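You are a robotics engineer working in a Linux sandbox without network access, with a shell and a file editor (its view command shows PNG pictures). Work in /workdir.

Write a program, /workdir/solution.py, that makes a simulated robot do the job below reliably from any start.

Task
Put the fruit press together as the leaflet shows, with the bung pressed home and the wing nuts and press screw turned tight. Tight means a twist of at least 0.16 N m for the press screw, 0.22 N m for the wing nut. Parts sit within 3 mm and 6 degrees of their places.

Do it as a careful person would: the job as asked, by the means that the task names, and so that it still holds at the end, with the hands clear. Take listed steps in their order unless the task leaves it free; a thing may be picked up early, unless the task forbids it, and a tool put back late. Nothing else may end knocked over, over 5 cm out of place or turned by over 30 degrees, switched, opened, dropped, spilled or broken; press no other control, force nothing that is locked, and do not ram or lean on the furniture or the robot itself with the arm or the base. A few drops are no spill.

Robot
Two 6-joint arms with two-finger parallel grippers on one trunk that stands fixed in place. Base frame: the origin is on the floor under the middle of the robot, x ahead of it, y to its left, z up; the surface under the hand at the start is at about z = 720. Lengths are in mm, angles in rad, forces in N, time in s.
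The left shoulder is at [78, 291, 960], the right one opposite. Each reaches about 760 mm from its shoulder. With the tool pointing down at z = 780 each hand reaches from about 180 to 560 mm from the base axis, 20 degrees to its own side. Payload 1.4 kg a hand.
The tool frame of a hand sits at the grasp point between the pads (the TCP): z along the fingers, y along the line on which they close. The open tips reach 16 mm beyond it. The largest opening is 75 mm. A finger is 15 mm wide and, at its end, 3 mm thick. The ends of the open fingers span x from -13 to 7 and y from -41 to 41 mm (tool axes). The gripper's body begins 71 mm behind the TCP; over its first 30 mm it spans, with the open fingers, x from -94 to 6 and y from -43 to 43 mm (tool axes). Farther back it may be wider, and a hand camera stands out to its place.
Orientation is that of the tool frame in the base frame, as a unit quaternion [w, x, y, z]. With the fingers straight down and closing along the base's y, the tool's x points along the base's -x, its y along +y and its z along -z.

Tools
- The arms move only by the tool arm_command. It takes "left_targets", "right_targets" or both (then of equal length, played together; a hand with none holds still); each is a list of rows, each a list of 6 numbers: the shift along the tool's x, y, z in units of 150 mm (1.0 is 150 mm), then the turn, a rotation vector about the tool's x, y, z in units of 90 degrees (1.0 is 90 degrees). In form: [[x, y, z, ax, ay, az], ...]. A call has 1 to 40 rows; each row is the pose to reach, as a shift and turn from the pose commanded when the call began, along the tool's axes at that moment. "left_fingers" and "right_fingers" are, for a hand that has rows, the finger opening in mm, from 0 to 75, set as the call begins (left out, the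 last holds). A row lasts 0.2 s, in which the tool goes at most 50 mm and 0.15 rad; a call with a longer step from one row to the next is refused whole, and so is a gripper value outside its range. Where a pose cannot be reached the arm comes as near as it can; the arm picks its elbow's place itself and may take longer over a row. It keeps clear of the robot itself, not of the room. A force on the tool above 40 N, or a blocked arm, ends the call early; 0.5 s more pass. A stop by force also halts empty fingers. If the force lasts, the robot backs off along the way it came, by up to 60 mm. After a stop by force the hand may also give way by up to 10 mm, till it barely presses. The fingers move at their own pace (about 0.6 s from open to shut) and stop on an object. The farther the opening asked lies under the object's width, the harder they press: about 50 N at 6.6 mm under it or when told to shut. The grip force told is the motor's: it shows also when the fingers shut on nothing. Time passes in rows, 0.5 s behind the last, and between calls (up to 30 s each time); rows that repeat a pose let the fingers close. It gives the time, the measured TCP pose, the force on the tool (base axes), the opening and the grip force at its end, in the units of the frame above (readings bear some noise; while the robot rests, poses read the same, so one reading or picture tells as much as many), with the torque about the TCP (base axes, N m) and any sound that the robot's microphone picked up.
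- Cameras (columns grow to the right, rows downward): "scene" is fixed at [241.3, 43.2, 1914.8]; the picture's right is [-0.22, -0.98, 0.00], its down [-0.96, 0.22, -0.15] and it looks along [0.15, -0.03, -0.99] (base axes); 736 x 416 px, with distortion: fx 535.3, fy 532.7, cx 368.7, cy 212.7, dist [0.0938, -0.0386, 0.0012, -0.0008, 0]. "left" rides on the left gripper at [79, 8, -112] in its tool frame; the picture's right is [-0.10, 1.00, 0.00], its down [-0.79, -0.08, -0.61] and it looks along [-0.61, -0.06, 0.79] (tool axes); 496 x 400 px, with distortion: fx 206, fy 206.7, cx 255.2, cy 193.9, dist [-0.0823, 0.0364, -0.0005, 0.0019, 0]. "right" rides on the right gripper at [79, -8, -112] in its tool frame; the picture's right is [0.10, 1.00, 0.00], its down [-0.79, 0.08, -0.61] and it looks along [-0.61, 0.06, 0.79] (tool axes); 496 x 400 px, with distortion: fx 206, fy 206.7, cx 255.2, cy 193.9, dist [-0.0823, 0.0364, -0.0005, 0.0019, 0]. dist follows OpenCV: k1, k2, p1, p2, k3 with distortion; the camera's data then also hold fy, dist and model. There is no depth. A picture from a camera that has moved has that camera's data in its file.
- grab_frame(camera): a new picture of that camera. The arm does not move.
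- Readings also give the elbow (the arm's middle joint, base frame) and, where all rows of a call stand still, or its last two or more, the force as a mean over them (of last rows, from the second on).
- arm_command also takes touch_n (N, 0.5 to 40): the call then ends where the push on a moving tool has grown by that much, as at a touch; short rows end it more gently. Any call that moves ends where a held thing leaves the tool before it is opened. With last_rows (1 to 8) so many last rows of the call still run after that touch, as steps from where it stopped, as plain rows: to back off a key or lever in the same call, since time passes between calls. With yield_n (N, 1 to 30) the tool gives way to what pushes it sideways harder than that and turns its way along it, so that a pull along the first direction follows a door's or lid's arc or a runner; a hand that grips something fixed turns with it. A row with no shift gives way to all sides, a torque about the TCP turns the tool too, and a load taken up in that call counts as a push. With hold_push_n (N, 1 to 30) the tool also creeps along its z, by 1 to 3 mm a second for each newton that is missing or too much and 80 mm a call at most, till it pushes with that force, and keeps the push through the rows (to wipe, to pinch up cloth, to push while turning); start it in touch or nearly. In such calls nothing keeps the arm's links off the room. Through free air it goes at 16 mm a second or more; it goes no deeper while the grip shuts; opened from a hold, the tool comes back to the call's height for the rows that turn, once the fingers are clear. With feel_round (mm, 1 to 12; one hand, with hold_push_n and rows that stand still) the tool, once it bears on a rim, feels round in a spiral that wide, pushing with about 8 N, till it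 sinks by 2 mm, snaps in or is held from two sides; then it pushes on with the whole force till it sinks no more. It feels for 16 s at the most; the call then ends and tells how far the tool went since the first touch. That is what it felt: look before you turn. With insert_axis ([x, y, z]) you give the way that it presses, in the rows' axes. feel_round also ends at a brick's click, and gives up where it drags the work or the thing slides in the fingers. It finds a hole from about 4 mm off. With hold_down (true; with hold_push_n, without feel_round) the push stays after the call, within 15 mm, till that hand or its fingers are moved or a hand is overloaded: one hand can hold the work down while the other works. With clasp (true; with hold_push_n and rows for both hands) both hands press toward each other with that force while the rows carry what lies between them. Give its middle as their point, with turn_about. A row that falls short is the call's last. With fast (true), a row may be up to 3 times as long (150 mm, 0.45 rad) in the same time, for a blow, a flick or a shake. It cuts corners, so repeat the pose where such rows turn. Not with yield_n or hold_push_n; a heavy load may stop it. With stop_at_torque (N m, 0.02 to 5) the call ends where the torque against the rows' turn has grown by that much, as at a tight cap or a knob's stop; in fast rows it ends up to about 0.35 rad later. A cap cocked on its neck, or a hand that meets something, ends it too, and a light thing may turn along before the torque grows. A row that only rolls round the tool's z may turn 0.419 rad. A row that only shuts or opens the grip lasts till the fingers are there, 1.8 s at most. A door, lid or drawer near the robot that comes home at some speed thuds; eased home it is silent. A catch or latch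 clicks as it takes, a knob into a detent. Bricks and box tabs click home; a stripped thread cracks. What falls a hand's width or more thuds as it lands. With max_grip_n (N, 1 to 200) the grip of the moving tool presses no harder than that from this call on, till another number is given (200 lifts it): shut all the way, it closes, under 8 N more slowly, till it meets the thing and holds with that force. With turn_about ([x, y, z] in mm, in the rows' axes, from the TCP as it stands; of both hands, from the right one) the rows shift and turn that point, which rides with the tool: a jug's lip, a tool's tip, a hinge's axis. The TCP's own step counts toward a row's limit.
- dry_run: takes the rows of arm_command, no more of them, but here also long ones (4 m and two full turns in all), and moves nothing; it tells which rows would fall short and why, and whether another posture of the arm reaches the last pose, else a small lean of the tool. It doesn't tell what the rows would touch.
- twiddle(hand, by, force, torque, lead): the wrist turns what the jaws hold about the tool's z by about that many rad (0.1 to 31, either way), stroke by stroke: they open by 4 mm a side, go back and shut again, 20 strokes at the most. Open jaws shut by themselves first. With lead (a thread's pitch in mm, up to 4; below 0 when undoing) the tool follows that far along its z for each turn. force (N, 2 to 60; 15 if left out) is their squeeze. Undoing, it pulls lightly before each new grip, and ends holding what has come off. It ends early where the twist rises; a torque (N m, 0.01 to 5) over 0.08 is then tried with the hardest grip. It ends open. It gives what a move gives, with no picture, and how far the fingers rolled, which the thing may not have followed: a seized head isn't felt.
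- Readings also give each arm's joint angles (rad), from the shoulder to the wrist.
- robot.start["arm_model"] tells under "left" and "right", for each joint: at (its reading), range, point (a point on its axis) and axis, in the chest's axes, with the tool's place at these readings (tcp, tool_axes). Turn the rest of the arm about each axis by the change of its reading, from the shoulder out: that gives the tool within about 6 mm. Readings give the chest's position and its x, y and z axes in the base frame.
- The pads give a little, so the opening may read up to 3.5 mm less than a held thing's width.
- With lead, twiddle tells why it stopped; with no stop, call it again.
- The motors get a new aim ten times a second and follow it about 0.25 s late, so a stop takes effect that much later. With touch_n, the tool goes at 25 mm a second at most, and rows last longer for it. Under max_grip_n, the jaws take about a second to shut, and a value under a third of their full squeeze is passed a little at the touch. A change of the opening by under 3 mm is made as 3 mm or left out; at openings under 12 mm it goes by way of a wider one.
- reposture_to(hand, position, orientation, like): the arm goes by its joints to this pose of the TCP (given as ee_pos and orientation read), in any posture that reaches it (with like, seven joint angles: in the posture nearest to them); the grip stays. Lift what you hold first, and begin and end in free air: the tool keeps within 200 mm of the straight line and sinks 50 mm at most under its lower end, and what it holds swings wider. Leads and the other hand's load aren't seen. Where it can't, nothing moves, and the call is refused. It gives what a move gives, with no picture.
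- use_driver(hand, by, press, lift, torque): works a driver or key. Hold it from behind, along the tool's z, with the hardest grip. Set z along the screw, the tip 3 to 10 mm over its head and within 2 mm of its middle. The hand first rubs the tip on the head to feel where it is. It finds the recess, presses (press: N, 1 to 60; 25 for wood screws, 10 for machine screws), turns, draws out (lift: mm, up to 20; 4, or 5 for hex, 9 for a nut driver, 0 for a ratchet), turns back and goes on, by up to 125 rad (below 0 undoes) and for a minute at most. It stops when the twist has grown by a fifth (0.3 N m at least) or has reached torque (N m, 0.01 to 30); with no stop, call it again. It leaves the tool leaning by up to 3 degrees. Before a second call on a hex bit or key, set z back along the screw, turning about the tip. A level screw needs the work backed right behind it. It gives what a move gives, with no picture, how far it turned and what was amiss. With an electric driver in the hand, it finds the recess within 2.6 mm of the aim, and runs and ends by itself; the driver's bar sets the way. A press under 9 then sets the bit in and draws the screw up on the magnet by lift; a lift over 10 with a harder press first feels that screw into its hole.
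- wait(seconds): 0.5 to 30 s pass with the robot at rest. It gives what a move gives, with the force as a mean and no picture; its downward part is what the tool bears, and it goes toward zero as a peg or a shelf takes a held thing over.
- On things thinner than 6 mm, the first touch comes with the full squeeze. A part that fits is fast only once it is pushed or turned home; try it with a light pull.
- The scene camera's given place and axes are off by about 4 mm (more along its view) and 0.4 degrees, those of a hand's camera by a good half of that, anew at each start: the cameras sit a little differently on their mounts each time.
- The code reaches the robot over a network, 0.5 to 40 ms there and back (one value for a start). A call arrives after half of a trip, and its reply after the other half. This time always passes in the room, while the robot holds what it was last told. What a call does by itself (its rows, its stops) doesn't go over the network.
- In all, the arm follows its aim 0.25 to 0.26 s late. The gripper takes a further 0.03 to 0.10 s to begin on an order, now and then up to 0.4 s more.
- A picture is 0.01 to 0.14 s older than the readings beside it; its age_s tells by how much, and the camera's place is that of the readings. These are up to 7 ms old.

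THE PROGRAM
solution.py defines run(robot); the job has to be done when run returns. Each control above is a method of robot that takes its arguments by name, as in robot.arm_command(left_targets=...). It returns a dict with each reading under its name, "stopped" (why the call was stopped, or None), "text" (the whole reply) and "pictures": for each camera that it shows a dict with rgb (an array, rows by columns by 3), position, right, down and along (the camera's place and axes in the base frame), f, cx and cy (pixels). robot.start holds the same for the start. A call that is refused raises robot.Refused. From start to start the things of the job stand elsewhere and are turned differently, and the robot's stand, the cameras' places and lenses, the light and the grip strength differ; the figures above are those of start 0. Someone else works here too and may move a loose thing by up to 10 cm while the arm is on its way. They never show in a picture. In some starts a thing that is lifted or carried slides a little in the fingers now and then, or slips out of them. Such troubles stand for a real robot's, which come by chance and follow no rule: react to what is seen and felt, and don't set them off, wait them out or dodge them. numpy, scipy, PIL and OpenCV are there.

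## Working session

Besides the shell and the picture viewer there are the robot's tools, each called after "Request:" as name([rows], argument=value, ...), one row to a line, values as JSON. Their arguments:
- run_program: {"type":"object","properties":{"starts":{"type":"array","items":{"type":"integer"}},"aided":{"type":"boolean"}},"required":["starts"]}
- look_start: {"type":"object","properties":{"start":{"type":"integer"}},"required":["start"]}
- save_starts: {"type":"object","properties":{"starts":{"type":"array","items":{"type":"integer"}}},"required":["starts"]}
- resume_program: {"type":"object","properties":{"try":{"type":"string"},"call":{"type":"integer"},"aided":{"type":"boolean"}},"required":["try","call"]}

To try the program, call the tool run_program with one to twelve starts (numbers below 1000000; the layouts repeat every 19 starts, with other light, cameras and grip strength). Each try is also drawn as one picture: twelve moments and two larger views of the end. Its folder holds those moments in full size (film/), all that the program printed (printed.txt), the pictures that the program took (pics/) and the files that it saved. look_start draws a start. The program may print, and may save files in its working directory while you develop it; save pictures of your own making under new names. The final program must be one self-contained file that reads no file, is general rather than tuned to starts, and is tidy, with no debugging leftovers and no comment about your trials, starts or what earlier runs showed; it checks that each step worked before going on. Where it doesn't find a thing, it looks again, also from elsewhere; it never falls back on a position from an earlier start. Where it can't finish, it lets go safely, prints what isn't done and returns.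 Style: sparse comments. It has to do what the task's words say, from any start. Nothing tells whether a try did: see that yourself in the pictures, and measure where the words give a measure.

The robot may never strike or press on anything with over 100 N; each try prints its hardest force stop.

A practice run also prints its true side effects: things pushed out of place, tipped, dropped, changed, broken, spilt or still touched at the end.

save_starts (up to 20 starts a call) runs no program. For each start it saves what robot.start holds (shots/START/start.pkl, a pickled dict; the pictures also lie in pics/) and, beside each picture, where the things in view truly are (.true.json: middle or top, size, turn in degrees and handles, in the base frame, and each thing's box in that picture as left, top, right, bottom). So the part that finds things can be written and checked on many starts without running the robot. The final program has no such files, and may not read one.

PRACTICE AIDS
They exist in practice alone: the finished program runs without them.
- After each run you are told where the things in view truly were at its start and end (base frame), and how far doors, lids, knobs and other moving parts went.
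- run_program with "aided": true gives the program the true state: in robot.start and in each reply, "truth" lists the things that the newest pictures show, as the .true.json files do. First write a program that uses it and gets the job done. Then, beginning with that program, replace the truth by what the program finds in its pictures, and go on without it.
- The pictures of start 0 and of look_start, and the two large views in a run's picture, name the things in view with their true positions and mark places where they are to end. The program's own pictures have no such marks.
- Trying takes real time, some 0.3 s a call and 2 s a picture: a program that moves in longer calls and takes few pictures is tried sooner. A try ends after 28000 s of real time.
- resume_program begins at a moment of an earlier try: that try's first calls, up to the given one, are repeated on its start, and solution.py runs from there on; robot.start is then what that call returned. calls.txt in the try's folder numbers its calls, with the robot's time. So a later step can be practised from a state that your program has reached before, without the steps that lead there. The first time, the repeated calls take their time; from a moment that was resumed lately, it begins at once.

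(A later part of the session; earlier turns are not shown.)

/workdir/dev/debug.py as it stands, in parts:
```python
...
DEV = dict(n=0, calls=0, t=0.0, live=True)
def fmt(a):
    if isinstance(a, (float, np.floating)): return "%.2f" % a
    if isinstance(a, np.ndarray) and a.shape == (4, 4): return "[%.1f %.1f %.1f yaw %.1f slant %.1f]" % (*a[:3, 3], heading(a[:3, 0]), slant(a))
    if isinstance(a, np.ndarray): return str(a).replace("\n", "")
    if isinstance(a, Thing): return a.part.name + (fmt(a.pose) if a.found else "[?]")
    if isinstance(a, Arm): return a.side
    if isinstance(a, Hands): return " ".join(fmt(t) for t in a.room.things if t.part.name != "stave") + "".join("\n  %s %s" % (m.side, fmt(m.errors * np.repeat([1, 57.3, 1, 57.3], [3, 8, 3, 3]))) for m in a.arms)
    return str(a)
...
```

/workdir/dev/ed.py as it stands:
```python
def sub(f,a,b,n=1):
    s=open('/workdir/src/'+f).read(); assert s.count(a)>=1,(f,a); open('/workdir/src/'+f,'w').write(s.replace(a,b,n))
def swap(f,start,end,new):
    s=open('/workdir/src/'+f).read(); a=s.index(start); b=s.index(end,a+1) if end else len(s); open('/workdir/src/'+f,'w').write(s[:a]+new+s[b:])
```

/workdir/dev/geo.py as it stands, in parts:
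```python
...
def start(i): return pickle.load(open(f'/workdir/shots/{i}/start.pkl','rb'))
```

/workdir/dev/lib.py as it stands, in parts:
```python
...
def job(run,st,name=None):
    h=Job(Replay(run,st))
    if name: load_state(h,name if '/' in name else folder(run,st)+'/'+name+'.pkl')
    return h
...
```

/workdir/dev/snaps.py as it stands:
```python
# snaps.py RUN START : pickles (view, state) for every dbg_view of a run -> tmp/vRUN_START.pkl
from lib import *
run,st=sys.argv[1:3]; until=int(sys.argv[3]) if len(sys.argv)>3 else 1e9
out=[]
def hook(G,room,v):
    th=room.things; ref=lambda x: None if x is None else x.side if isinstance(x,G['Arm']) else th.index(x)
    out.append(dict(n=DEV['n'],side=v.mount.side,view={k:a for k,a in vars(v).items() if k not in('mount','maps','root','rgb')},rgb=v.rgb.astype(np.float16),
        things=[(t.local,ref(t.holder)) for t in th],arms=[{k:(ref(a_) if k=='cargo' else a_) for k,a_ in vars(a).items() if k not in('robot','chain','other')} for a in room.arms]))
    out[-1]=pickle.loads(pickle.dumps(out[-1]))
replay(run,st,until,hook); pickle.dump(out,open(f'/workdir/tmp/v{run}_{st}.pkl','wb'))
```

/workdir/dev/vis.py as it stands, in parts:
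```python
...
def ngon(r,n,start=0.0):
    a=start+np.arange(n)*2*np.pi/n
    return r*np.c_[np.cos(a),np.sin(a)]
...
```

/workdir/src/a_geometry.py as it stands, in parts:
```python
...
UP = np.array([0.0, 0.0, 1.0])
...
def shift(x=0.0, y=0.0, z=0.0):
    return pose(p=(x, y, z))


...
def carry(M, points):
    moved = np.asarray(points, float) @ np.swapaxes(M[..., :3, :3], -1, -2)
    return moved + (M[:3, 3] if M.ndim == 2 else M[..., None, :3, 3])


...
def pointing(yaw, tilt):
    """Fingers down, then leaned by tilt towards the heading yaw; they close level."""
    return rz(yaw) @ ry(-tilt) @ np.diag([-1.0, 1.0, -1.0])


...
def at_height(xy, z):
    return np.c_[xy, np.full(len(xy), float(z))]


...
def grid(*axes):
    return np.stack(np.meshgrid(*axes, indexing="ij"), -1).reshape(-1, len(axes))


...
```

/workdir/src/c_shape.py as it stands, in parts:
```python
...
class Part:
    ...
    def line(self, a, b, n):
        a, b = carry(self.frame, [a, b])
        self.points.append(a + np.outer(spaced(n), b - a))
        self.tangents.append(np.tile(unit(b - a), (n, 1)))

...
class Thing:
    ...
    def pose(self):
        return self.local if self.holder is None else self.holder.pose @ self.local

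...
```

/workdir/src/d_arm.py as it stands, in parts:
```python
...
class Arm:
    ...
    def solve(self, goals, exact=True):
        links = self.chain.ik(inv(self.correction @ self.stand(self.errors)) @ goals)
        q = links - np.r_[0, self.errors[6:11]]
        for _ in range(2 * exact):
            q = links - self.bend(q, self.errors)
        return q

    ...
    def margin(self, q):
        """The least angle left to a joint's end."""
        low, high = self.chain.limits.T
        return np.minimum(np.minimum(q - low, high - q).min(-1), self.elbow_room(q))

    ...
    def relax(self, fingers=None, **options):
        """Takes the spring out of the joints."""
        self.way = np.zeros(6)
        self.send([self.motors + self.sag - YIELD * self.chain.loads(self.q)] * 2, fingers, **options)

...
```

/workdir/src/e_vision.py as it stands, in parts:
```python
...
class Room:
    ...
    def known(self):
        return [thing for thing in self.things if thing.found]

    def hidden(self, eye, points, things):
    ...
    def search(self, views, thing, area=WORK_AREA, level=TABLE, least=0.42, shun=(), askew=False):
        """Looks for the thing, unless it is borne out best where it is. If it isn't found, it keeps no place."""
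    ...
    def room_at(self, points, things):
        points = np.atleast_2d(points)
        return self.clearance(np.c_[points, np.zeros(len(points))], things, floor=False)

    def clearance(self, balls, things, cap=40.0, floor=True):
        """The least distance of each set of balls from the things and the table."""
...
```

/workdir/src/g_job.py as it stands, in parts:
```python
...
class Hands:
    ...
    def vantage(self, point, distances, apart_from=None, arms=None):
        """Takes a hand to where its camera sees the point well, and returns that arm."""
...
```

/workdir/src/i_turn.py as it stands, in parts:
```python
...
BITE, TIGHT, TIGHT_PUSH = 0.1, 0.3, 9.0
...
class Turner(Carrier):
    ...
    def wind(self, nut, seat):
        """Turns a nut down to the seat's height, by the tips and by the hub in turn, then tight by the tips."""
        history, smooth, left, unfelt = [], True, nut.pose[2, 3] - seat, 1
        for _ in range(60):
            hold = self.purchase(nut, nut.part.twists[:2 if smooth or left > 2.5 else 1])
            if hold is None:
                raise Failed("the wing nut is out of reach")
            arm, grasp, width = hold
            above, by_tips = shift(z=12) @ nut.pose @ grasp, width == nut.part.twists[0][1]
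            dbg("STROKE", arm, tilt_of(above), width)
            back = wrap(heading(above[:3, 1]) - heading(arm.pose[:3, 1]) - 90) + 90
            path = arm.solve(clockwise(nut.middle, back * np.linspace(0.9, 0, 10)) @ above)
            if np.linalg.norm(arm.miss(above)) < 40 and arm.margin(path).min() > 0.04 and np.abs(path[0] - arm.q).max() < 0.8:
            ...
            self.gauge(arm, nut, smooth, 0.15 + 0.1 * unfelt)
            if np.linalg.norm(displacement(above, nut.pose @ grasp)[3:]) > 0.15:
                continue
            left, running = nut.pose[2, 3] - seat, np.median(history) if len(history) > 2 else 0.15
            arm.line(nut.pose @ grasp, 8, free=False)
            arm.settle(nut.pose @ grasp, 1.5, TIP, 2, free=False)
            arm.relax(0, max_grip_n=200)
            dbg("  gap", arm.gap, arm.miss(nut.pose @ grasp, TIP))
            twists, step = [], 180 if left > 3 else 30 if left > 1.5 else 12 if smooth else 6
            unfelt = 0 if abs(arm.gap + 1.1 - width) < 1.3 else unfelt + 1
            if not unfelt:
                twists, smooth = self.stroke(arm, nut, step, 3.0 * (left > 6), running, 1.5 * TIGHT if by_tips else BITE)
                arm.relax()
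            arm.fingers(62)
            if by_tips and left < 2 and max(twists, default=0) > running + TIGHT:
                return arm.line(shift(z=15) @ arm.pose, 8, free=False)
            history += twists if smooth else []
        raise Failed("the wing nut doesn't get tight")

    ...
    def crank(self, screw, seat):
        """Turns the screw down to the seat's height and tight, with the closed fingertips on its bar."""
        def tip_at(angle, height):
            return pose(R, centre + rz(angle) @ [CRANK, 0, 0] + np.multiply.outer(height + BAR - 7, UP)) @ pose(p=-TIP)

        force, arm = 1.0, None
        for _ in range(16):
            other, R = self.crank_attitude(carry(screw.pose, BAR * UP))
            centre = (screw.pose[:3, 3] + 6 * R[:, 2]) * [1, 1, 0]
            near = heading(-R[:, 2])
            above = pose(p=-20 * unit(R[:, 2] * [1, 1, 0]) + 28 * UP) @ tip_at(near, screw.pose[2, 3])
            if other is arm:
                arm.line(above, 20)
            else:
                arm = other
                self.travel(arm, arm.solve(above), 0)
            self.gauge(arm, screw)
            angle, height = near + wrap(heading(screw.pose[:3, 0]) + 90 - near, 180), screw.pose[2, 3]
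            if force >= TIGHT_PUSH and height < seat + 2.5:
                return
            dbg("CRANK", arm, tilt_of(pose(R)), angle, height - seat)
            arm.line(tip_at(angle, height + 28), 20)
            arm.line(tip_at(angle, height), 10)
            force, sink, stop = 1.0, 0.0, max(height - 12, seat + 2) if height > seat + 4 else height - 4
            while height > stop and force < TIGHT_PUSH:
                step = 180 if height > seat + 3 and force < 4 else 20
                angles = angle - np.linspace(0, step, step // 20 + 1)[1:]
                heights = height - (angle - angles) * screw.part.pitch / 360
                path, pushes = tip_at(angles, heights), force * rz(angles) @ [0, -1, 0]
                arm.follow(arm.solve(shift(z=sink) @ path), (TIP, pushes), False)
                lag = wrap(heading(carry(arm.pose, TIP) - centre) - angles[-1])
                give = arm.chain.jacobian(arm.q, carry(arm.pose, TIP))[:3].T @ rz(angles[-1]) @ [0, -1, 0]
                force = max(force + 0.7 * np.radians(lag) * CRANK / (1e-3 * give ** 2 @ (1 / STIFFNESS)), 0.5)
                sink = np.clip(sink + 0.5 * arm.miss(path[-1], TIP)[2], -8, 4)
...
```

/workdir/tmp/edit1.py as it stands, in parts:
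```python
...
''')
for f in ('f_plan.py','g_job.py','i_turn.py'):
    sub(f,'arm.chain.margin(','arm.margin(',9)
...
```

```bash
cd /workdir && grep -n '^FLOOR\|^SHOULDER\|BEAM_TOP *=\|FLOOR, ' src/c_shape.py | head -5; for d in runs/05[68]_start* runs/06[45]_start* runs/04[0-9]_start* runs/05[0-5]_start*; do [ -f $d/log.txt ] || continue; s=$(grep 'gauge press screw' $d/log.txt | sed 's/.*\[[-0-9.]* [-0-9.]* \([0-9.]*\) yaw \([-0-9.]*\).*/\1(\2)/' | head -6 | tr '\n' ' '); [ -z "$s" ] && continue; n=$(grep -B8 'SAVE \(19\|20\)' $d/log.txt | grep 'gauge wing' | sed 's/.*\[[-0-9.]* [-0-9.]* \([0-9.]*\) yaw.*/\1/' | tr '\n' ' '); b=$(grep -m1 SURVEY $d/log.txt | sed 's/.*SURVEY base\[[-0-9.]* [-0-9.]* \([0-9.]*\).*/\1/'); echo "$(basename $d) base $b nuts $n screw $s"; done; grep -n 'def make_screw' -A22 src/c_shape.py;  grep -n 'def make_ram' -A16 src/c_shape.py
```

```text
125:FLOOR, SHOULDER, BEAM_TOP, STUD_TOP = 26.0, 154.0, 169.5, 188.0
134:    base.rod(92.4, 19, FLOOR, 0, (48, 0))
140:        base.solid(np.array([outer[k], outer[k - 1], inner[k], inner[k - 1]]), FLOOR, 37.5)
141:    base.circle(FLOOR, 6.5, 16, x=DRAIN)
143:        base.rod(3.1, FLOOR, FLOOR + 17, 3, (0, 0), y=y)
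056_start23 base 720.4 nuts 889.7 890.1  screw 866.1(21.6) 855.1(35.5) 
056_start26 base 720.1 nuts 889.9  screw 864.9(12.3) 854.9(60.0) 855.9(-167.6) 
056_start28 base 720.4 nuts 890.2 890.1  screw 864.2(-179.8) 855.9(-32.1) 857.8(30.8) 857.1(-169.5) 857.6(-160.7) 855.9(8.3) 
056_start29 base 720.4 nuts 890.6 890.5  screw 864.1(46.2) 857.1(-164.2) 855.2(-120.0) 
056_start30 base 720.5 nuts 889.2 890.5  screw 864.4(-149.1) 858.3(-22.9) 855.3(43.4) 855.2(-148.4) 
058_start31 base 720.6 nuts 890.8 890.8  screw 864.4(-153.4) 852.6(-89.2) 854.3(30.1) 
058_start32 base 720.1 nuts 890.2  screw 863.4(27.4) 855.9(103.7) 854.7(-139.5) 
058_start33 base 719.9 nuts 890.1  screw 863.5(-149.7) 858.8(-96.7) 854.7(41.7) 854.7(-150.2) 
058_start34 base 720.4 nuts 889.1 890.5  screw 864.0(45.1) 856.3(-146.1) 854.9(-125.3) 
058_start35 base 720.5 nuts 890.4  screw 864.1(-149.7) 857.3(8.5) 855.1(37.3) 
064_start36 base 720.4 nuts 889.2 890.7  screw 864.0(45.7) 856.5(44.6) 855.4(52.1) 
065_start39 base 720.4 nuts 891.1  screw 865.8(-150.1) 857.2(-143.7) 857.3(-145.7) 857.3(-145.7) 857.3(-145.8) 857.1(-146.0) 
065_start40 base 720.5 nuts 890.0 890.4  screw 864.0(30.1) 859.8(93.7) 855.1(-138.0) 855.1(29.6) 
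065_start41 base 720.4 nuts 888.5  screw 863.8(30.2) 857.1(34.5) 855.5(44.6) 
065_start42 base 720.3 nuts 889.6  screw 864.2(-152.6) 854.1(-23.8) 854.6(40.1) 
065_start43 base 720.4 nuts 889.1  screw 863.4(-150.5) 856.9(-82.2) 854.4(42.5) 
065_start44 base 720.6 nuts 890.5 890.7  screw 864.7(-153.2) 855.5(-86.7) 855.9(25.9) 
043_start1 base 720.0 nuts 890.1 893.6 890.8 889.3  screw 864.8(-149.3) 854.8(-97.8) 856.0(36.9) 
043_start2 base 720.2 nuts 890.2 891.7 891.3 891.0  screw 864.3(27.9) 858.9(90.5) 855.4(-141.6) 
043_start6 base 720.3 nuts 891.1 893.3 890.3 891.4  screw 863.8(-149.6) 856.7(-135.6) 854.7(-137.3) 
043_start7 base 720.1 nuts 889.5 894.5 891.7 891.2  screw 864.4(29.9) 857.7(155.8) 855.8(-141.1) 
044_start15 base 719.9 nuts 888.2 890.2  screw 863.7(42.6) 855.8(65.6) 855.0(59.3) 
045_start0 base 719.5 nuts 890.3  screw 863.6(107.0) 863.0(152.5) 854.3(-55.6) 
045_start4 base 720.2 nuts 890.1  screw 864.0(-151.2) 857.6(-10.6) 854.7(46.7) 
045_start9 base 720.3 nuts 889.7  screw 864.3(-179.9) 855.5(-57.2) 857.0(11.6) 857.2(-177.6) 857.1(-168.3) 855.8(-170.5) 
046_start12 base 720.0 nuts 889.5 890.3  screw 864.2(-152.5) 857.4(2.5) 854.9(37.9) 
046_start14 base 720.2 nuts 889.3 889.9  screw 863.5(-165.1) 856.6(-111.0) 854.6(21.6) 
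046_start8 base 720.4 nuts 890.2  screw 864.0(91.8) 860.2(151.1) 855.4(-73.3) 
048_start1 base 720.4 nuts 889.7 889.6  screw 865.5(-150.0) 856.6(-137.5) 856.6(30.3) 857.3(30.3) 856.5(30.3) 856.8(30.2) 
048_start2 base 720.1 nuts 889.6 890.4  screw 864.4(12.5) 857.5(144.1) 855.0(-161.9) 
048_start3 base 720.4 nuts 890.0 889.8  screw 863.8(30.0) 856.3(59.0) 854.7(-142.8) 
048_start6 base 720.5 nuts 889.9 890.3  screw 863.8(-149.0) 856.6(-143.3) 855.2(-139.7) 
052_start10 base 720.2 nuts 890.5  screw 864.0(45.3) 856.6(38.5) 855.2(58.7) 
052_start15 base 720.3 nuts 889.6 890.0 890.9  screw 864.1(44.0) 856.9(-165.0) 855.1(-125.7) 
052_start16 base 720.2 nuts 890.5  screw 866.4(20.4) 854.0(42.0) 
052_start7 base 720.2 nuts 889.8  screw 865.2(8.6) 855.7(32.6) 856.1(-170.8) 
052_start9 base 720.6 nuts 890.7  screw 864.3(-180.0) 856.0(-57.1) 855.0(8.4) 
053_start0 base 719.8 nuts 888.9 889.8  screw 863.5(45.1) 856.5(92.8) 854.1(-128.7) 
053_start13 base 720.2 nuts 889.1 890.2  screw 867.1(83.0) 855.1(-144.4) 858.0(-92.3) 858.0(-98.0) 855.4(29.6) 
053_start17 base 720.2 nuts 889.0 889.8 889.8  screw 864.0(12.5) 855.5(10.4) 857.1(165.7) 854.1(-161.2) 
053_start18 base 719.8 nuts 890.1  screw 863.5(179.9) 859.1(-143.2) 854.9(-105.9) 856.0(11.7) 
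053_start4 base 720.3 nuts 889.6 890.3  screw 864.2(-152.8) 851.0(-90.8) 854.1(30.7) 
053_start5 base 720.7 nuts 890.2 889.9  screw 864.0(-150.0) 856.3(6.9) 854.9(39.2) 
055_start21 base 720.4 nuts 890.0 890.7  screw 864.6(11.9) 855.2(64.7) 855.4(-167.2) 
055_start22 base 720.2 nuts 889.4  screw 863.7(28.3) 856.4(51.0) 855.2(44.5) 
055_start24 base 720.4 nuts 889.4 890.4  screw 864.1(-151.3) 857.1(2.0) 855.0(39.4) 
055_start27 base 720.2 nuts 889.9 889.9  screw 863.7(-144.3) 856.1(-125.9) 854.6(-129.4) 
285:def make_screw():
286-    screw = Part("press screw", "black", 180, 96, 1.0)
287-    screw.rod(4.7, 0, 24, 8, (8, 0))
288-    screw.rod(6, 24, 80, 6, (0, 0))
289-    screw.rod(10.8, 80, 102, 4, (16, 16))
290-    screw.hold((0, 0, 92), [90], 21.6)
291-    screw.hold((0, 0, 62), [0], 12, 3.0)
292-    screw.twists, screw.pitch = [(shift(z=92), 21.6)], 3.0
293-    for yaw in (0, 180):
294-        screw.frame = pose(rz(yaw) @ ry(90), (0, 0, 92.4))
295-        screw.rod(6.4, 10, 42, 8, (0, 10))
296-    screw.frame, screw.rests = np.eye(4), []
297-    screw.rest(rx(86), 360, 12)
298-    return screw.finish()
299-
300-
301-class Thing:
302-    """A part in the room. It may ride on another thing or in a hand."""
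303-
304-    def __init__(self, part, local=None, holder=None):
305-        self.part, self.local, self.holder = part, local, holder
306-        self.last_seen = self.last_place = None
307-        self.sought = False
242:def make_ram():
243-    ram = Part("press ram", "wood", 0, 15, 1.0)
244-    ram.rod(45.4, 0, 15.6, 2, (40, 40))
245-    ram.rod(14.8, 15.6, 88, 10, (0, 20))
246-    ram.hold((0, 0, 76), AROUND, 29.6)
247-    return ram.finish()
248-
249-
250-def make_bung():
251-    bung = Part("bung", "cream", 0, 12)
252-    profile = ((0, 4.8), (1.5, 6.1), (7.2, 6.1), (7.3, 9), (11, 9), (14.7, 7.2), (21.6, 7.2), (25.4, 9), (31.6, 9))
253-    for ((z0, r0), (z1, r1)), n in zip(zip(profile, profile[1:]), (0, 3, 0, 2, 2, 3, 2, 3)):
254-        bung.cone(z0, z1, r0, r1, n)
255-    for z, r, n in ((0, 4.8, 10), (7.2, 9, 14), (31.6, 8.6, 14)):
256-        bung.circle(z, r, n)
257-    bung.drum(6.1, 0, 7.2)
258-    bung.drum(9, 7.2, 31.6)
```

```bash
cd /workdir && for r in 056_start28 053_start13; do echo == $r; grep 'crank\|CRANK\|gauge press' runs/$r/log.txt | cut -c1-130 | cut -d' ' -f3- | tail -62 | awk '/CRANK/{c++} {print}' | grep -v 'gauge' ; done
```

```text
== 056_start28
CRANK right (hd 30 tilt 30) -89.75 10.19
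  crank 90.25 8.69 lag -4.78 force 0.71 [-2.92 -2.04 -2.54] 36.94 [-4.5 -2.5 -1.2]
  crank -94.54 7.15 lag 9.31 force 1.27 [-5.12 -2.79 -5.49] 29.06 [3.8 1.3 2.3]
  crank 94.77 5.73 lag -10.79 force 0.61 [-6.48 -2.48  1.53] 37.41 [-3.3 -1.7 -2.1]
  crank -96.03 4.14 lag 15.41 force 1.54 [-7.99 -5.41 -3.11] 26.87 [5.  1.6 2.4]
  crank 99.38 2.77 lag -10.96 force 0.87 [-6.35 -2.73 -0.16] 36.96 [-3.8 -2.9 -0.8]
  crank 68.42 2.51 lag -4.71 force 0.59 [-4.19 -2.36  0.64] 39.39 [-3.7 -1.6 -1.2]
  crank 43.71 2.31 lag 3.61 force 0.80 [-0.42 -3.53  0.6 ] 38.69 [-4.2 -1.9 -0.5]
  crank 27.32 2.17 lag 7.10 force 1.19 [ 0.72 -4.45  0.52] 37.66 [-1.4  0.3  1.6]
  crank 14.43 2.06 lag 0.50 force 1.22 [-0.28 -0.37  0.52] 36.27 [3.3 3.5 2.4]
  crank -5.08 1.90 lag 1.60 force 1.31 [-0.58 -0.89  0.22] 36.05 [3.  3.7 1.6]
CRANK right (hd 30 tilt 30) -122.11 1.89
  crank -142.11 1.73 lag -16.54 force 0.50 [ 4.05 -8.5   1.51] 29.35 [3.2 1.8 0.2]
  crank -178.64 1.42 lag -0.87 force 0.50 [ 1.6  -0.49 -2.2 ] 32.02 [-2.9 -3.1 -0.9]
  crank 160.49 1.25 lag 4.54 force 0.76 [-0.07  2.73 -1.97] 30.07 [-3.9 -3.9 -0.7]
  crank 145.03 1.12 lag 1.98 force 0.87 [ 2.44 -0.22  0.87] 33.89 [-2.7 -2.2  0. ]
  crank 127.02 0.97 lag 2.37 force 1.01 [1.26 0.62 0.36] 32.93 [-2.5 -2.  -1.1]
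  crank 109.39 0.82 lag 0.31 force 1.03 [ 0.14  0.15 -0.49] 33.57 [-5.2 -3.3 -0.8]
  crank 89.70 0.66 lag -2.76 force 0.86 [-1.59  0.07 -1.09] 34.70 [-4.4 -2.5 -0.8]
  crank 66.94 0.47 lag -0.71 force 0.82 [-0.54 -0.21 -0.74] 35.87 [-5.6 -2.6 -1.4]
  crank 46.23 0.30 lag 1.48 force 0.91 [ 0.51 -0.7  -0.48] 36.03 [-4.8 -1.3  0.2]
  crank 27.71 0.14 lag 17.13 force 1.86 [ 6.16 -7.59 -0.5 ] 35.43 [-6.2  0.  -0.4]
  crank 24.84 0.12 lag 17.36 force 2.82 [ 5.87 -7.97 -0.32] 35.44 [-7.   1.1 -1. ]
  crank 22.20 0.10 lag 17.21 force 3.78 [ 5.88 -7.8   0.18] 34.89 [-2.1  5.1  5.2]
  crank 19.41 0.07 lag 17.39 force 4.75 [ 5.62 -8.11  0.28] 34.83 [-2.4  6.1  6.2]
  crank 16.80 0.05 lag 17.14 force 5.71 [ 5.37 -8.11  1.41] 34.61 [-1.6  7.2  7.8]
  crank 13.94 0.03 lag 17.41 force 6.68 [ 5.07 -8.47  0.33] 34.56 [-2.1  8.1  3.4]
  crank 11.36 0.01 lag 16.47 force 7.60 [ 4.5  -8.21 -0.38] 34.50 [ 0.5 11.7  1.7]
  crank 7.83 -0.02 lag 17.63 force 8.58 [ 4.54 -8.91 -0.32] 34.17 [ 0.5 11.7  1.4]
  crank 5.46 -0.04 lag 18.13 force 9.60 [ 4.8  -9.11 -0.19] 33.59 [ 0.4 12.6  1.3]
CRANK right (hd 30 tilt 30) -239.18 3.78
  crank -59.18 2.28 lag 74.18 force 5.74 [ -4.07 -33.96 -13.73] 24.63 [3.3 7.2 2.4]
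  crank -5.00 2.74 lag -49.60 force 2.98 [ 7.69 32.57 19.09] 43.87 [-3.7 -2.  -0.9]
  crank -74.60 2.16 lag -31.34 force 1.21 [19.29  5.05 -0.37] 36.25 [2.5 2.5 0.3]
  crank -125.94 1.73 lag -19.70 force 0.50 [11.35 -5.72 -4.84] 34.22 [2.4 0.9 0.4]
  crank -165.64 1.40 lag 14.92 force 1.41 [-1.23  9.05 -3.64] 32.24 [-0.1 -2.2  2.3]
  crank -170.72 1.35 lag 19.00 force 2.55 [-1.86 11.2  -3.72] 31.87 [-1.1 -6.4  2. ]
  crank -171.72 1.35 lag 19.34 force 3.72 [-1.8  11.39 -3.62] 31.83 [-0.2 -7.6  5.9]
  crank -172.38 1.34 lag 18.69 force 4.84 [-1.93 10.84 -3.6 ] 31.34 [ 0.  -6.8  9.4]
  crank -173.69 1.33 lag 19.29 force 6.00 [-1.92 11.17 -3.55] 31.25 [-1.  -9.6  8.4]
  crank -174.40 1.32 lag 19.18 force 7.14 [-2.1  10.97 -3.8 ] 30.87 [ -0.1 -10.2  12.3]
  crank -175.22 1.32 lag 19.13 force 8.29 [-2.04 10.93 -3.81] 30.76 [ -1.3 -13.2   8.6]
  crank -176.08 1.31 lag 19.34 force 9.44 [-2.03 11.02 -3.79] 30.64 [ -1.5 -14.3   8.2]
CRANK right (hd 30 tilt 30) -79.51 3.12
  crank 100.49 1.62 lag 108.72 force 7.36 [19.22 46.55 -0.85] 25.90 [ -9.  -10.7   4. ]
  crank -170.79 2.36 lag 15.37 force 8.28 [-6.56  6.62  0.63] 25.62 [ 5.  -6.5  1.4]
  crank -175.42 2.32 lag 22.58 force 9.62 [-7.58 10.35  0.58] 25.45 [  1.2 -15.   -2.1]
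CRANK right (hd 30 tilt 30) -70.72 3.58
  crank 109.28 2.08 lag 94.75 force 6.40 [19.95 44.91 -1.92] 30.79 [-8.7 -9.8  3. ]
  crank -175.96 2.70 lag 17.66 force 7.45 [-1.92 10.01 -0.65] 30.39 [ 2.3 -5.7  2.2]
  crank -178.30 2.68 lag 19.57 force 8.61 [-2.38 10.94 -0.85] 29.88 [ -3.3 -14.1  -0.1]
  crank -178.73 2.68 lag 19.82 force 9.78 [-2.57 11.   -0.94] 29.65 [ -3.  -15.7  -0.3]
== 053_start13
CRANK left (hd -20 tilt 25) 173.01 13.06
  crank -6.99 11.56 lag -3.88 force 0.77 [ 0.36  2.2  -2.45] 35.49 [-4.7  3.9 -1. ]
  crank 169.13 10.03 lag 7.44 force 1.26 [-5.08  4.59 -4.23] 24.96 [ 1.6 -2.4  2.8]
  crank -3.42 8.59 lag -4.49 force 0.99 [-0.69  2.7   1.49] 36.44 [-4.2  3.2 -1.8]
  crank 172.09 7.05 lag 1.37 force 1.08 [-1.81  1.   -1.11] 28.62 [ 2.3 -3.3  1.9]
  crank -6.55 5.56 lag -2.19 force 0.95 [-0.17  1.3   2.19] 35.83 [-5.1  2.7 -0.1]
  crank 171.26 4.05 lag 3.42 force 1.18 [-3.33  2.28 -1.02] 26.97 [ 3.7 -2.4  1.3]
  crank -5.32 2.57 lag 118.67 force 8.87 [ 41.27 -22.55  -3.23] 19.58 [-11.1   7.3   5.4]
  crank 93.34 3.40 lag -59.26 force 4.96 [-50.6    0.01 -18.53] 60.29 [ 1.8 -0.3  0.5]
  crank 14.09 2.74 lag -55.39 force 1.51 [-2.38 38.25  2.53] 48.15 [-3.2  2.1 -0.9]
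  crank -61.30 2.11 lag -20.96 force 0.50 [10.66  9.19  9.19] 39.73 [-3.9  2.4 -1.2]
CRANK left (hd -20 tilt 25) 125.57 1.11
  crank 105.57 0.94 lag -9.63 force 0.50 [-5.31 -2.28  0.  ] 33.22 [-2.6  1.  -1.2]
  crank 75.94 0.69 lag -2.56 force 0.50 [-1.76 -0.74  0.58] 34.12 [-4.2  1.1 -0.7]
  crank 53.39 0.51 lag 19.82 force 1.64 [ 9.89 -5.98 -0.91] 33.87 [-5.8  4.   0.1]
  crank 53.21 0.50 lag 19.59 force 2.76 [ 9.81 -5.72 -0.45] 33.63 [-7.6  5.3  1.1]
  crank 52.80 0.50 lag 19.46 force 3.88 [ 9.79 -5.48 -0.64] 33.35 [-7.8  4.8  1.3]
  crank 52.26 0.50 lag 19.51 force 5.00 [ 9.83 -5.37 -0.55] 33.15 [-11.4   7.7   1.1]
  crank 51.76 0.49 lag 19.44 force 6.12 [ 9.89 -5.05 -0.67] 32.76 [-12.2   7.4   1.4]
  crank 51.21 0.49 lag 19.16 force 7.23 [ 9.78 -4.81 -0.78] 32.50 [-9.3  7.   1.1]
  crank 50.37 0.48 lag 15.47 force 8.12 [ 8.19 -3.26 -0.9 ] 31.71 [-12.9   9.2  -0.5]
  crank 45.84 0.44 lag 19.65 force 9.27 [10.2  -4.39 -0.83] 31.14 [-14.6  10.4   1.4]
CRANK left (hd -20 tilt 25) 177.67 3.99
  crank -2.33 2.49 lag 67.25 force 5.22 [ 19.94 -29.17  -3.59] 31.06 [-8.5  8.3  3.4]
  crank 44.91 2.88 lag 17.09 force 6.23 [ 9.48 -2.84 -2.76] 30.06 [-3.7  3.2  4.4]
  crank 42.01 2.85 lag 19.66 force 7.39 [ 9.67 -5.45 -2.58] 31.75 [-10.3   8.1   6.6]
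  crank 41.67 2.85 lag 19.79 force 8.56 [ 9.62 -5.7  -2.55] 31.94 [-9.3  7.8  8.1]
  crank 41.46 2.85 lag 19.11 force 9.68 [ 9.51 -5.13 -2.66] 31.49 [-8.7  9.2  8.6]
CRANK left (hd -20 tilt 25) 172.03 4.01
  crank -7.97 2.51 lag 70.31 force 5.43 [ 18.38 -31.85  -4.72] 31.23 [-7.1  7.7  3.7]
  crank 42.33 2.93 lag 17.41 force 6.46 [ 9.4  -3.49 -4.1 ] 30.32 [-2.3  3.5  3.8]
  crank 39.74 2.91 lag 18.41 force 7.56 [ 9.89 -3.83 -3.91] 29.97 [-13.7   7.2   3.8]
  crank 38.15 2.89 lag 20.12 force 8.75 [10.63 -4.39 -4.02] 29.75 [-13.7  10.5   3.9]
  crank 38.27 2.89 lag 18.98 force 9.88 [10.16 -4.04 -4.13] 29.77 [-8.1  8.4 10.1]
```

```bash
cd /workdir && PYTHONPATH=dev python3 - <<'E'
from ed import *
sub('i_turn.py','''        history, smooth, left, unfelt = [], True, nut.pose[2, 3] - seat, 1
''','''        history, smooth, left, unfelt, stalls = [], True, nut.pose[2, 3] - seat, 1, 0
''')
sub('i_turn.py','''nut.part.twists[:2 if smooth or left > 2.5 else 1])''','''nut.part.twists[:2 if smooth or left > 4.5 else 1])''')
sub('i_turn.py','''            twists, step = [], 180 if left > 3 else 30 if left > 1.5 else 12 if smooth else 6
''','''            twists, step = [], 6 if left < 4.5 and not smooth else 180 if left > 3 else 30 if left > 1.5 else 12
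''')
sub('i_turn.py','''            if by_tips and left < 2 and max(twists, default=0) > running + TIGHT:
                return arm.line(shift(z=15) @ arm.pose, 8, free=False)
''','''            if by_tips and max(twists, default=0) > running + TIGHT:
                stalls += 1
                if left < (2 if stalls == 1 else 4.5):
                    return arm.line(shift(z=15) @ arm.pose, 8, free=False)
            elif smooth:
                stalls = 0
''')
sub('i_turn.py','''        force, arm = 1.0, None
''','''        stalls, arm = 0, None
''')
sub('i_turn.py','''            if force >= TIGHT_PUSH and height < seat + 2.5:
''','''            if stalls and height < seat + (2.5 if stalls == 1 else 6):
''')
sub('i_turn.py','''step = 180 if height > seat + 3 and force < 4 else 20''','''step = 180 if height > seat + 3 and force < 4 and not stalls else 20''')
sub('i_turn.py','''            arm.relax()
            arm.line(tip_at(angle + 15, height + 28), 10, free=False)
''','''            stalls = stalls + 1 if force >= TIGHT_PUSH else 0
            arm.relax()
            arm.line(tip_at(angle + 15, height + 28), 10, free=False)
''')
E
awk -F/ '$1>=540 && $1<=665' runs/065_start43/log.txt | grep -v 'weigh\|alike\| try \|guess\|camera' | cut -c1-200 | head -90
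```

```text
540/115 907 FIND wing nut[398.1 301.8 720.1 yaw 170.6 slant 0.0]
540/115 907 SAVE 16 cross beam
540/115 907 plan wing nut 4.03 carries 1 right tilts (hd 37 tilt 40) (hd 37 tilt 40) width 37.08 to [370.5 -178.5 728.4 yaw -86.5 slant 90.0]
543/116 917   spot wing nut[652.6 -32.0 728.1 yaw -88.7 slant 90.0] 0.79 81 0.74
545/117 920   spot wing nut[657.1 -34.8 728.1 yaw -89.7 slant 90.0] 0.14 79 0.00
545/117 920   absent wing nut[657.1 -34.8 728.1 yaw -89.7 slant 90.0]
545/117 920 FAILED the wing nut is not where it was 
547/118 923 FIND? wing nut[617.4 31.7 728.4 yaw -83.8 slant 90.0] 0.35
547/118 923 FIND wing nut[?]
548/119 923 FIND wing nut[?]
549/120 923 FIND wing nut[?]
551/121 929 FIND? wing nut[648.7 486.5 728.4 yaw -79.8 slant 90.0] 0.43
554/122 939 FIND wing nut[?]
556/123 943 FIND wing nut[?]
559/124 953 FIND wing nut[?]
561/125 957 FIND wing nut[?]
564/126 967 FIND? wing nut[556.8 -242.4 758.4 yaw -50.4 slant 89.9] 0.52
567/127 977 FIND wing nut[?]
570/128 984 FIND? wing nut[481.3 -416.7 728.4 yaw -161.1 slant 90.0] 0.46
573/129 993 FIND wing nut[?]
575/130 996 FIND wing nut[?]
578/131 1004 FIND wing nut[?]
580/132 1007 FIND? wing nut[699.5 -368.2 719.9 yaw 35.7 slant 0.0] 0.55
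583/133 1015 FIND wing nut[?]
585/134 1019 FIND wing nut[?]
588/135 1027 FIND wing nut[?]
590/136 1031 FIND wing nut[?]
593/137 1038 FIND wing nut[?]
593/137 1038 FAILED no way to take the wing nut 
594/138 1038 FIND wing nut[?]
595/139 1038 FIND? wing nut[615.7 30.2 728.4 yaw -78.6 slant 89.9] 0.52
595/139 1038 FIND wing nut[?]
596/140 1038 FIND wing nut[?]
599/141 1052 FIND wing nut[?]
601/142 1062 FIND wing nut[?]
604/143 1071 FIND wing nut[?]
606/144 1075 FIND wing nut[?]
609/145 1085 FIND wing nut[?]
611/146 1089 FIND wing nut[?]
614/147 1098 FIND wing nut[?]
617/148 1107 FIND wing nut[?]
619/149 1110 FIND? wing nut[478.2 -278.4 763.5 yaw 31.6 slant 125.0] 0.47
622/150 1119 FIND wing nut[?]
624/151 1121 FIND wing nut[?]
627/152 1128 FIND wing nut[?]
627/152 1128 plan wing nut 7.77 carries 2 left tilts (hd -79 tilt 55) (hd -0 tilt 55) width 11 to [500.0 391.4 728.4 yaw 0.0 slant 90.0]
629/153 1136   spot wing nut[615.7 30.2 728.4 yaw -78.6 slant 89.9] 0.00 0 0.00
631/154 1138   spot wing nut[617.7 30.1 728.5 yaw -81.5 slant 89.9] 0.33 71 0.40
634/154 1143   at grasp [-0.46 -0.74  0.54]
635/154 1144   gap 10.10 11 [-1.11 -1.72 -0.04]
638/155 1150   in hand [  2.54  -0.43   1.43  -0.1  -17.06   0.05] 0.55 0.55 45
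639/155 1153   settled [ 0.81 -1.12  1.34]
645/155 1162 plan wing nut 3.09 carries 1 left tilts (hd -90 tilt -20) (hd -45 tilt 50) width 40 to [320.0 380.9 722.9 yaw 45.0 slant 20.0]
647/156 1167   spot wing nut[497.4 391.6 728.4 yaw -0.7 slant 90.0] 0.65 83 0.61
649/157 1170   spot wing nut[498.0 391.9 728.5 yaw -0.9 slant 90.0] 0.47 83 0.70
654/157 1177   at grasp [ 2.75  0.05 -0.02]
655/157 1178   on table [1.7  0.06 0.61] 2.46
657/157 1181   gap 37.40 40 [-0.86  0.88 -0.25]
659/157 1186 STOPPED stopped in row 9 (left hand): the held thing left the tool; the commanded pose is now the measured one []
659/157 1186 SOUND [('heard', 'thud')]
663/157 1190 FAILED the arm was stopped 
664/158 1190 FIND wing nut[?]
665/159 1190 FIND wing nut[?]
```

```bash
cd /workdir/dev && cat > t91.py <<'E'
# where is there no vantage, with the press standing?
from lib import *
DEV['quiet']=True
h=job(65,43,'s16'); h.travel=lambda *a:None
room=h.room
print(fmt(h.leaflet),fmt(h.base))
h.nuts[1].local=None
def options(point,distances,tilts=np.arange(-45,46,10),yaws=np.arange(-160,161,20),m=0.22,clear=20):
    out=[]; probes=point+np.r_[at_height(ngon(12,5),3),[6*UP]]
    things=[t for t in room.known() if np.linalg.norm(t.middle-point)>5]
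    yaw,tilt,distance=grid(yaws,tilts,distances).T
    for arm in h.arms:
        tools=pose(pointing(yaw,tilt),point)@pose(p=-arm.lens[:3,3]-np.outer(distance,[-0.25,0,0.97]))
        stack=arm.solve(tools,exact=False)
        cost=distance/60+np.abs(tilt+10)/30+0.2*np.abs(stack-arm.q).sum(1)
        for k in np.flatnonzero(arm.margin(stack)>m):
            eye=carry(tools[k],arm.lens[:3,3]); hid=room.hidden(eye,probes,things).sum()
            if hid<3 and h.planner.clearance(arm,stack[k],arm.gap)>clear: out.append((cost[k]+1.5*hid,arm.side,yaw[k],tilt[k],distance[k],hid))
    return sorted(out)
if len(sys.argv)>1:
    for p in ([617,31,728],[699,-368,728],[744,-48,728]):
        print(p); [print('  ',np.round(o[0],1),o[1:]) for o in options(np.array(p,float),np.array([162,212,272,330]))[:6]]
else:
  for x in range(740,230,-40):
    row=''
    for y in range(520,-521,-40):
        p=np.array([x,y,728.])
        if room.room_at(p,room.known())<10: row+='  # '; continue
        a=h.vantage(p,np.array([140,190,250])+22)
        row+='  . ' if a is None else '  %s '%a.side[0]
    print(x,row)
E
python3 t91.py x; time python3 t91.py
```

```text
leaflet[719.8 87.1 720.0 yaw 7.7 slant 0.0] base[493.6 10.7 720.4 yaw 0.1 slant 0.0]
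[617, 31, 728]
   7.1 ('left', np.int64(-40), np.int64(25), np.int64(330), np.int64(0))
   7.3 ('left', np.int64(-60), np.int64(35), np.int64(330), np.int64(0))
   7.7 ('left', np.int64(-60), np.int64(45), np.int64(330), np.int64(0))
   7.7 ('right', np.int64(60), np.int64(35), np.int64(330), np.int64(0))
   7.7 ('left', np.int64(100), np.int64(-45), np.int64(330), np.int64(0))
   7.9 ('left', np.int64(-80), np.int64(45), np.int64(330), np.int64(0))
[699, -368, 728]
   6.6 ('right', np.int64(20), np.int64(35), np.int64(272), np.int64(0))
   6.7 ('right', np.int64(0), np.int64(35), np.int64(272), np.int64(0))
   6.8 ('right', np.int64(-20), np.int64(35), np.int64(272), np.int64(0))
   7.0 ('right', np.int64(-40), np.int64(35), np.int64(272), np.int64(0))
   7.5 ('right', np.int64(20), np.int64(35), np.int64(330), np.int64(0))
   7.6 ('right', np.int64(0), np.int64(35), np.int64(330), np.int64(0))
[744, -48, 728]
leaflet[719.8 87.1 720.0 yaw 7.7 slant 0.0] base[493.6 10.7 720.4 yaw 0.1 slant 0.0]
740   .   .   .   .   l   l   #   #   #   #   #   #   #   #   #   #   #   .   .   r   r   r   r   r   .   .   . 
700   l   l   l   l   l   l   #   #   #   l   l   l   .   .   .   r   r   r   r   r   r   r   r   r   r   r   r 
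660   l   l   l   l   l   l   l   l   l   l   l   l   l   r   r   r   r   r   r   r   r   r   r   r   r   r   r 
620   l   l   l   l   l   l   l   l   l   l   l   l   .   .   r   r   r   r   r   r   r   r   r   r   r   r   r 
580   l   l   l   l   l   l   l   l   l   l   l   l   #   #   r   r   r   #   #   #   #   #   r   r   r   r   r 
540   l   l   l   l   l   l   l   l   l   l   l   .   #   #   .   r   r   #   #   #   #   #   r   r   r   r   r 
500   l   l   l   l   l   l   l   l   l   l   #   #   #   #   .   #   r   #   #   #   #   #   r   r   r   r   r 
460   l   l   l   l   l   l   l   l   l   l   l   .   #   #   .   r   r   r   r   r   r   r   r   r   r   r   r 
420   l   l   l   l   l   l   l   l   l   #   #   l   #   #   r   r   r   r   r   r   r   #   r   r   r   r   r 
380   l   l   l   l   l   l   l   l   l   l   #   #   #   #   l   r   r   r   r   r   r   #   r   r   r   r   r 
340   l   l   l   l   l   l   l   l   l   l   l   l   l   #   #   r   r   r   r   r   r   r   r   r   r   r   r 
300   l   l   l   l   l   l   l   l   l   l   l   l   l   l   r   r   r   r   r   r   r   r   r   r   r   r   r 
260   l   l   l   l   l   l   l   l   l   l   l   l   l   l   l   r   r   r   r   r   r   r   r   r   r   r   r 
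real	0m54.553s
user	0m53.744s
sys	0m0.060s
```

```bash
cd /workdir && python3 - <<'E'
import glob,re
seen={}
for f in sorted(glob.glob('runs/0[4-6][0-9]_start*/log.txt')):
    st=int(re.search(r'start(\d+)',f)[1]); t=open(f).read()
    m=re.search(r'SURVEY (.*)',t)
    if not m: continue
    l=m[1]; g=lambda n:[tuple(round(float(v)) for v in x) for x in re.findall(n+r'\[([-\d.]+) ([-\d.]+) ',l)]
    ev=re.findall(r'FAILED the (.*?) (?:is not where|lies otherwise)',t)
    seen[st]=(g('base')[0][1],g('wing nut'),g('bung'),g('leaflet'),ev)
for s in sorted(seen,key=lambda s:(s%19,s)): print(s,s%19,*seen[s])
E
```

```text
0 0 108 [(404, -6), (476, -31)] [(443, -134)] [(704, 179)] ['wing nut', 'wing nut', 'wing nut', 'wing nut']
19 0 111 [(405, -2), (477, -29)] [(444, -130)] [(706, 187)] []
38 0 111 [(405, -3), (477, -28)] [(444, -131)] [(706, 185)] ['basket cage']
1 1 -40 [(294, -226), (335, -347)] [(608, -140)] [(614, 198)] ['basket cage', 'wing nut', 'wing nut', 'wing nut', 'wing nut', 'wing nut', 'wing nut', 'wing nut']
20 1 -40 [(292, -226), (332, -347)] [(607, -140)] [(613, 198)] []
39 1 -41 [(293, -226), (334, -348)] [(608, -142)] [(614, 194)] ['bung', 'bung']
2 2 60 [(425, -88), (446, -373)] [(310, -311)] [(670, 269)] ['wing nut']
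21 2 60 [(426, -88), (446, -373)] [(309, -311)] [(672, 268)] ['bung', 'strainer disc']
40 2 60 [(425, -87), (445, -373)] [(309, -311)] [(673, 268)] []
3 3 110 [(408, 201), (406, -111)] [(577, -295)] [(706, 225)] []
22 3 111 [(408, 202), (406, -110)] [(578, -294)] [(706, 225)] []
41 3 110 [(407, -111), (409, 201)] [(578, -294)] [(706, 226)] []
4 4 11 [(399, -440), (339, -371)] [(579, -76)] [(721, 148)] ['basket cage']
23 4 11 [(400, -439), (339, -371)] [(617, -70)] [(722, 152)] ['bung', 'strainer disc']
42 4 10 [(401, -440), (341, -372)] [(581, -77)] [(724, 147)] ['strainer disc']
5 5 10 [(540, -108), (651, -35)] [(322, -124)] [(720, 87)] ['strainer disc']
24 5 10 [(539, -107), (651, -34)] [(322, -123)] [(722, 87)] []
43 5 11 [(538, -107), (651, -34)] [(320, -123)] [(720, 87)] ['wing nut']
6 6 10 [(344, -159), (410, -170)] [(392, -382)] [(714, 210)] ['basket cage', 'stave']
25 6 9 [(348, -159), (413, -171)] [(394, -383)] [(718, 209)] ['stave']
44 6 11 [(345, -158), (411, -170)] [(394, -381)] [(714, 210)] []
7 7 62 [(328, -146), (291, 62)] [(476, -332)] [(648, 343)] ['wing nut']
26 7 63 [(327, -145), (290, 62)] [(475, -331)] [(645, 343)] ['strainer disc']
8 8 110 [(324, -103), (524, -17)] [(407, 51)] [(660, 344)] []
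27 8 110 [(527, -17), (326, -102)] [(409, 51)] [(664, 344)] []
9 9 -40 [(552, -171), (361, -264)] [(448, -390)] [(712, 100)] ['wing nut']
28 9 -40 [(552, -171), (361, -265)] [(448, -390)] [(712, 100)] ['basket cage', 'basket cage', 'wing nut', 'wing nut']
10 10 60 [(308, -144), (415, -387)] [(413, -63)] [(669, 204)] ['press ram']
29 10 60 [(415, -387), (308, -145)] [(412, -63)] [(669, 207)] []
11 11 110 [(377, 98), (369, -63)] [(298, -160)] [(717, 258)] []
30 11 110 [(377, 99), (370, -62)] [(299, -161)] [(717, 261)] []
12 12 13 [(363, -410), (726, -106)] [(738, -232)] [(699, 147)] ['wing nut', 'wing nut']
31 12 9 [(364, -414), (727, -110)] [(735, -239)] [(702, 141)] ['wing nut', 'wing nut', 'wing nut', 'wing nut', 'wing nut', 'wing nut', 'wing nut', 'wing nut', 'wing nut', 'wing nut', 'wing nut']
13 13 110 [(382, -298), (467, -190)] [(672, -166)] [(689, 335)] ['wing nut']
32 13 109 [(468, -191), (382, -298)] [(672, -168)] [(699, 327)] ['wing nut']
14 14 13 [(383, -236), (442, -303)] [(298, -232)] [(697, 102)] ['wing nut']
33 14 11 [(388, -238), (448, -304)] [(302, -234)] [(708, 100)] ['bung', 'bung', 'bung']
15 15 108 [(386, -139), (345, -328)] [(400, 13)] [(684, 228)] []
34 15 111 [(387, -136), (346, -325)] [(401, 16)] [(687, 235)] []
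16 16 10 [(412, -106), (424, -163)] [(464, -399)] [(723, 157)] ['strainer disc']
35 16 10 [(412, -107), (424, -163)] [(464, -399)] [(722, 156)] ['strainer disc']
17 17 61 [(492, -349), (391, -162)] [(595, 62)] [(677, 190)] []
36 17 60 [(391, -163), (492, -350)] [] [(676, 190)] ['wing nut']
18 18 -41 [(451, 76), (312, -421)] [(580, -135)] [(669, 146)] []
```

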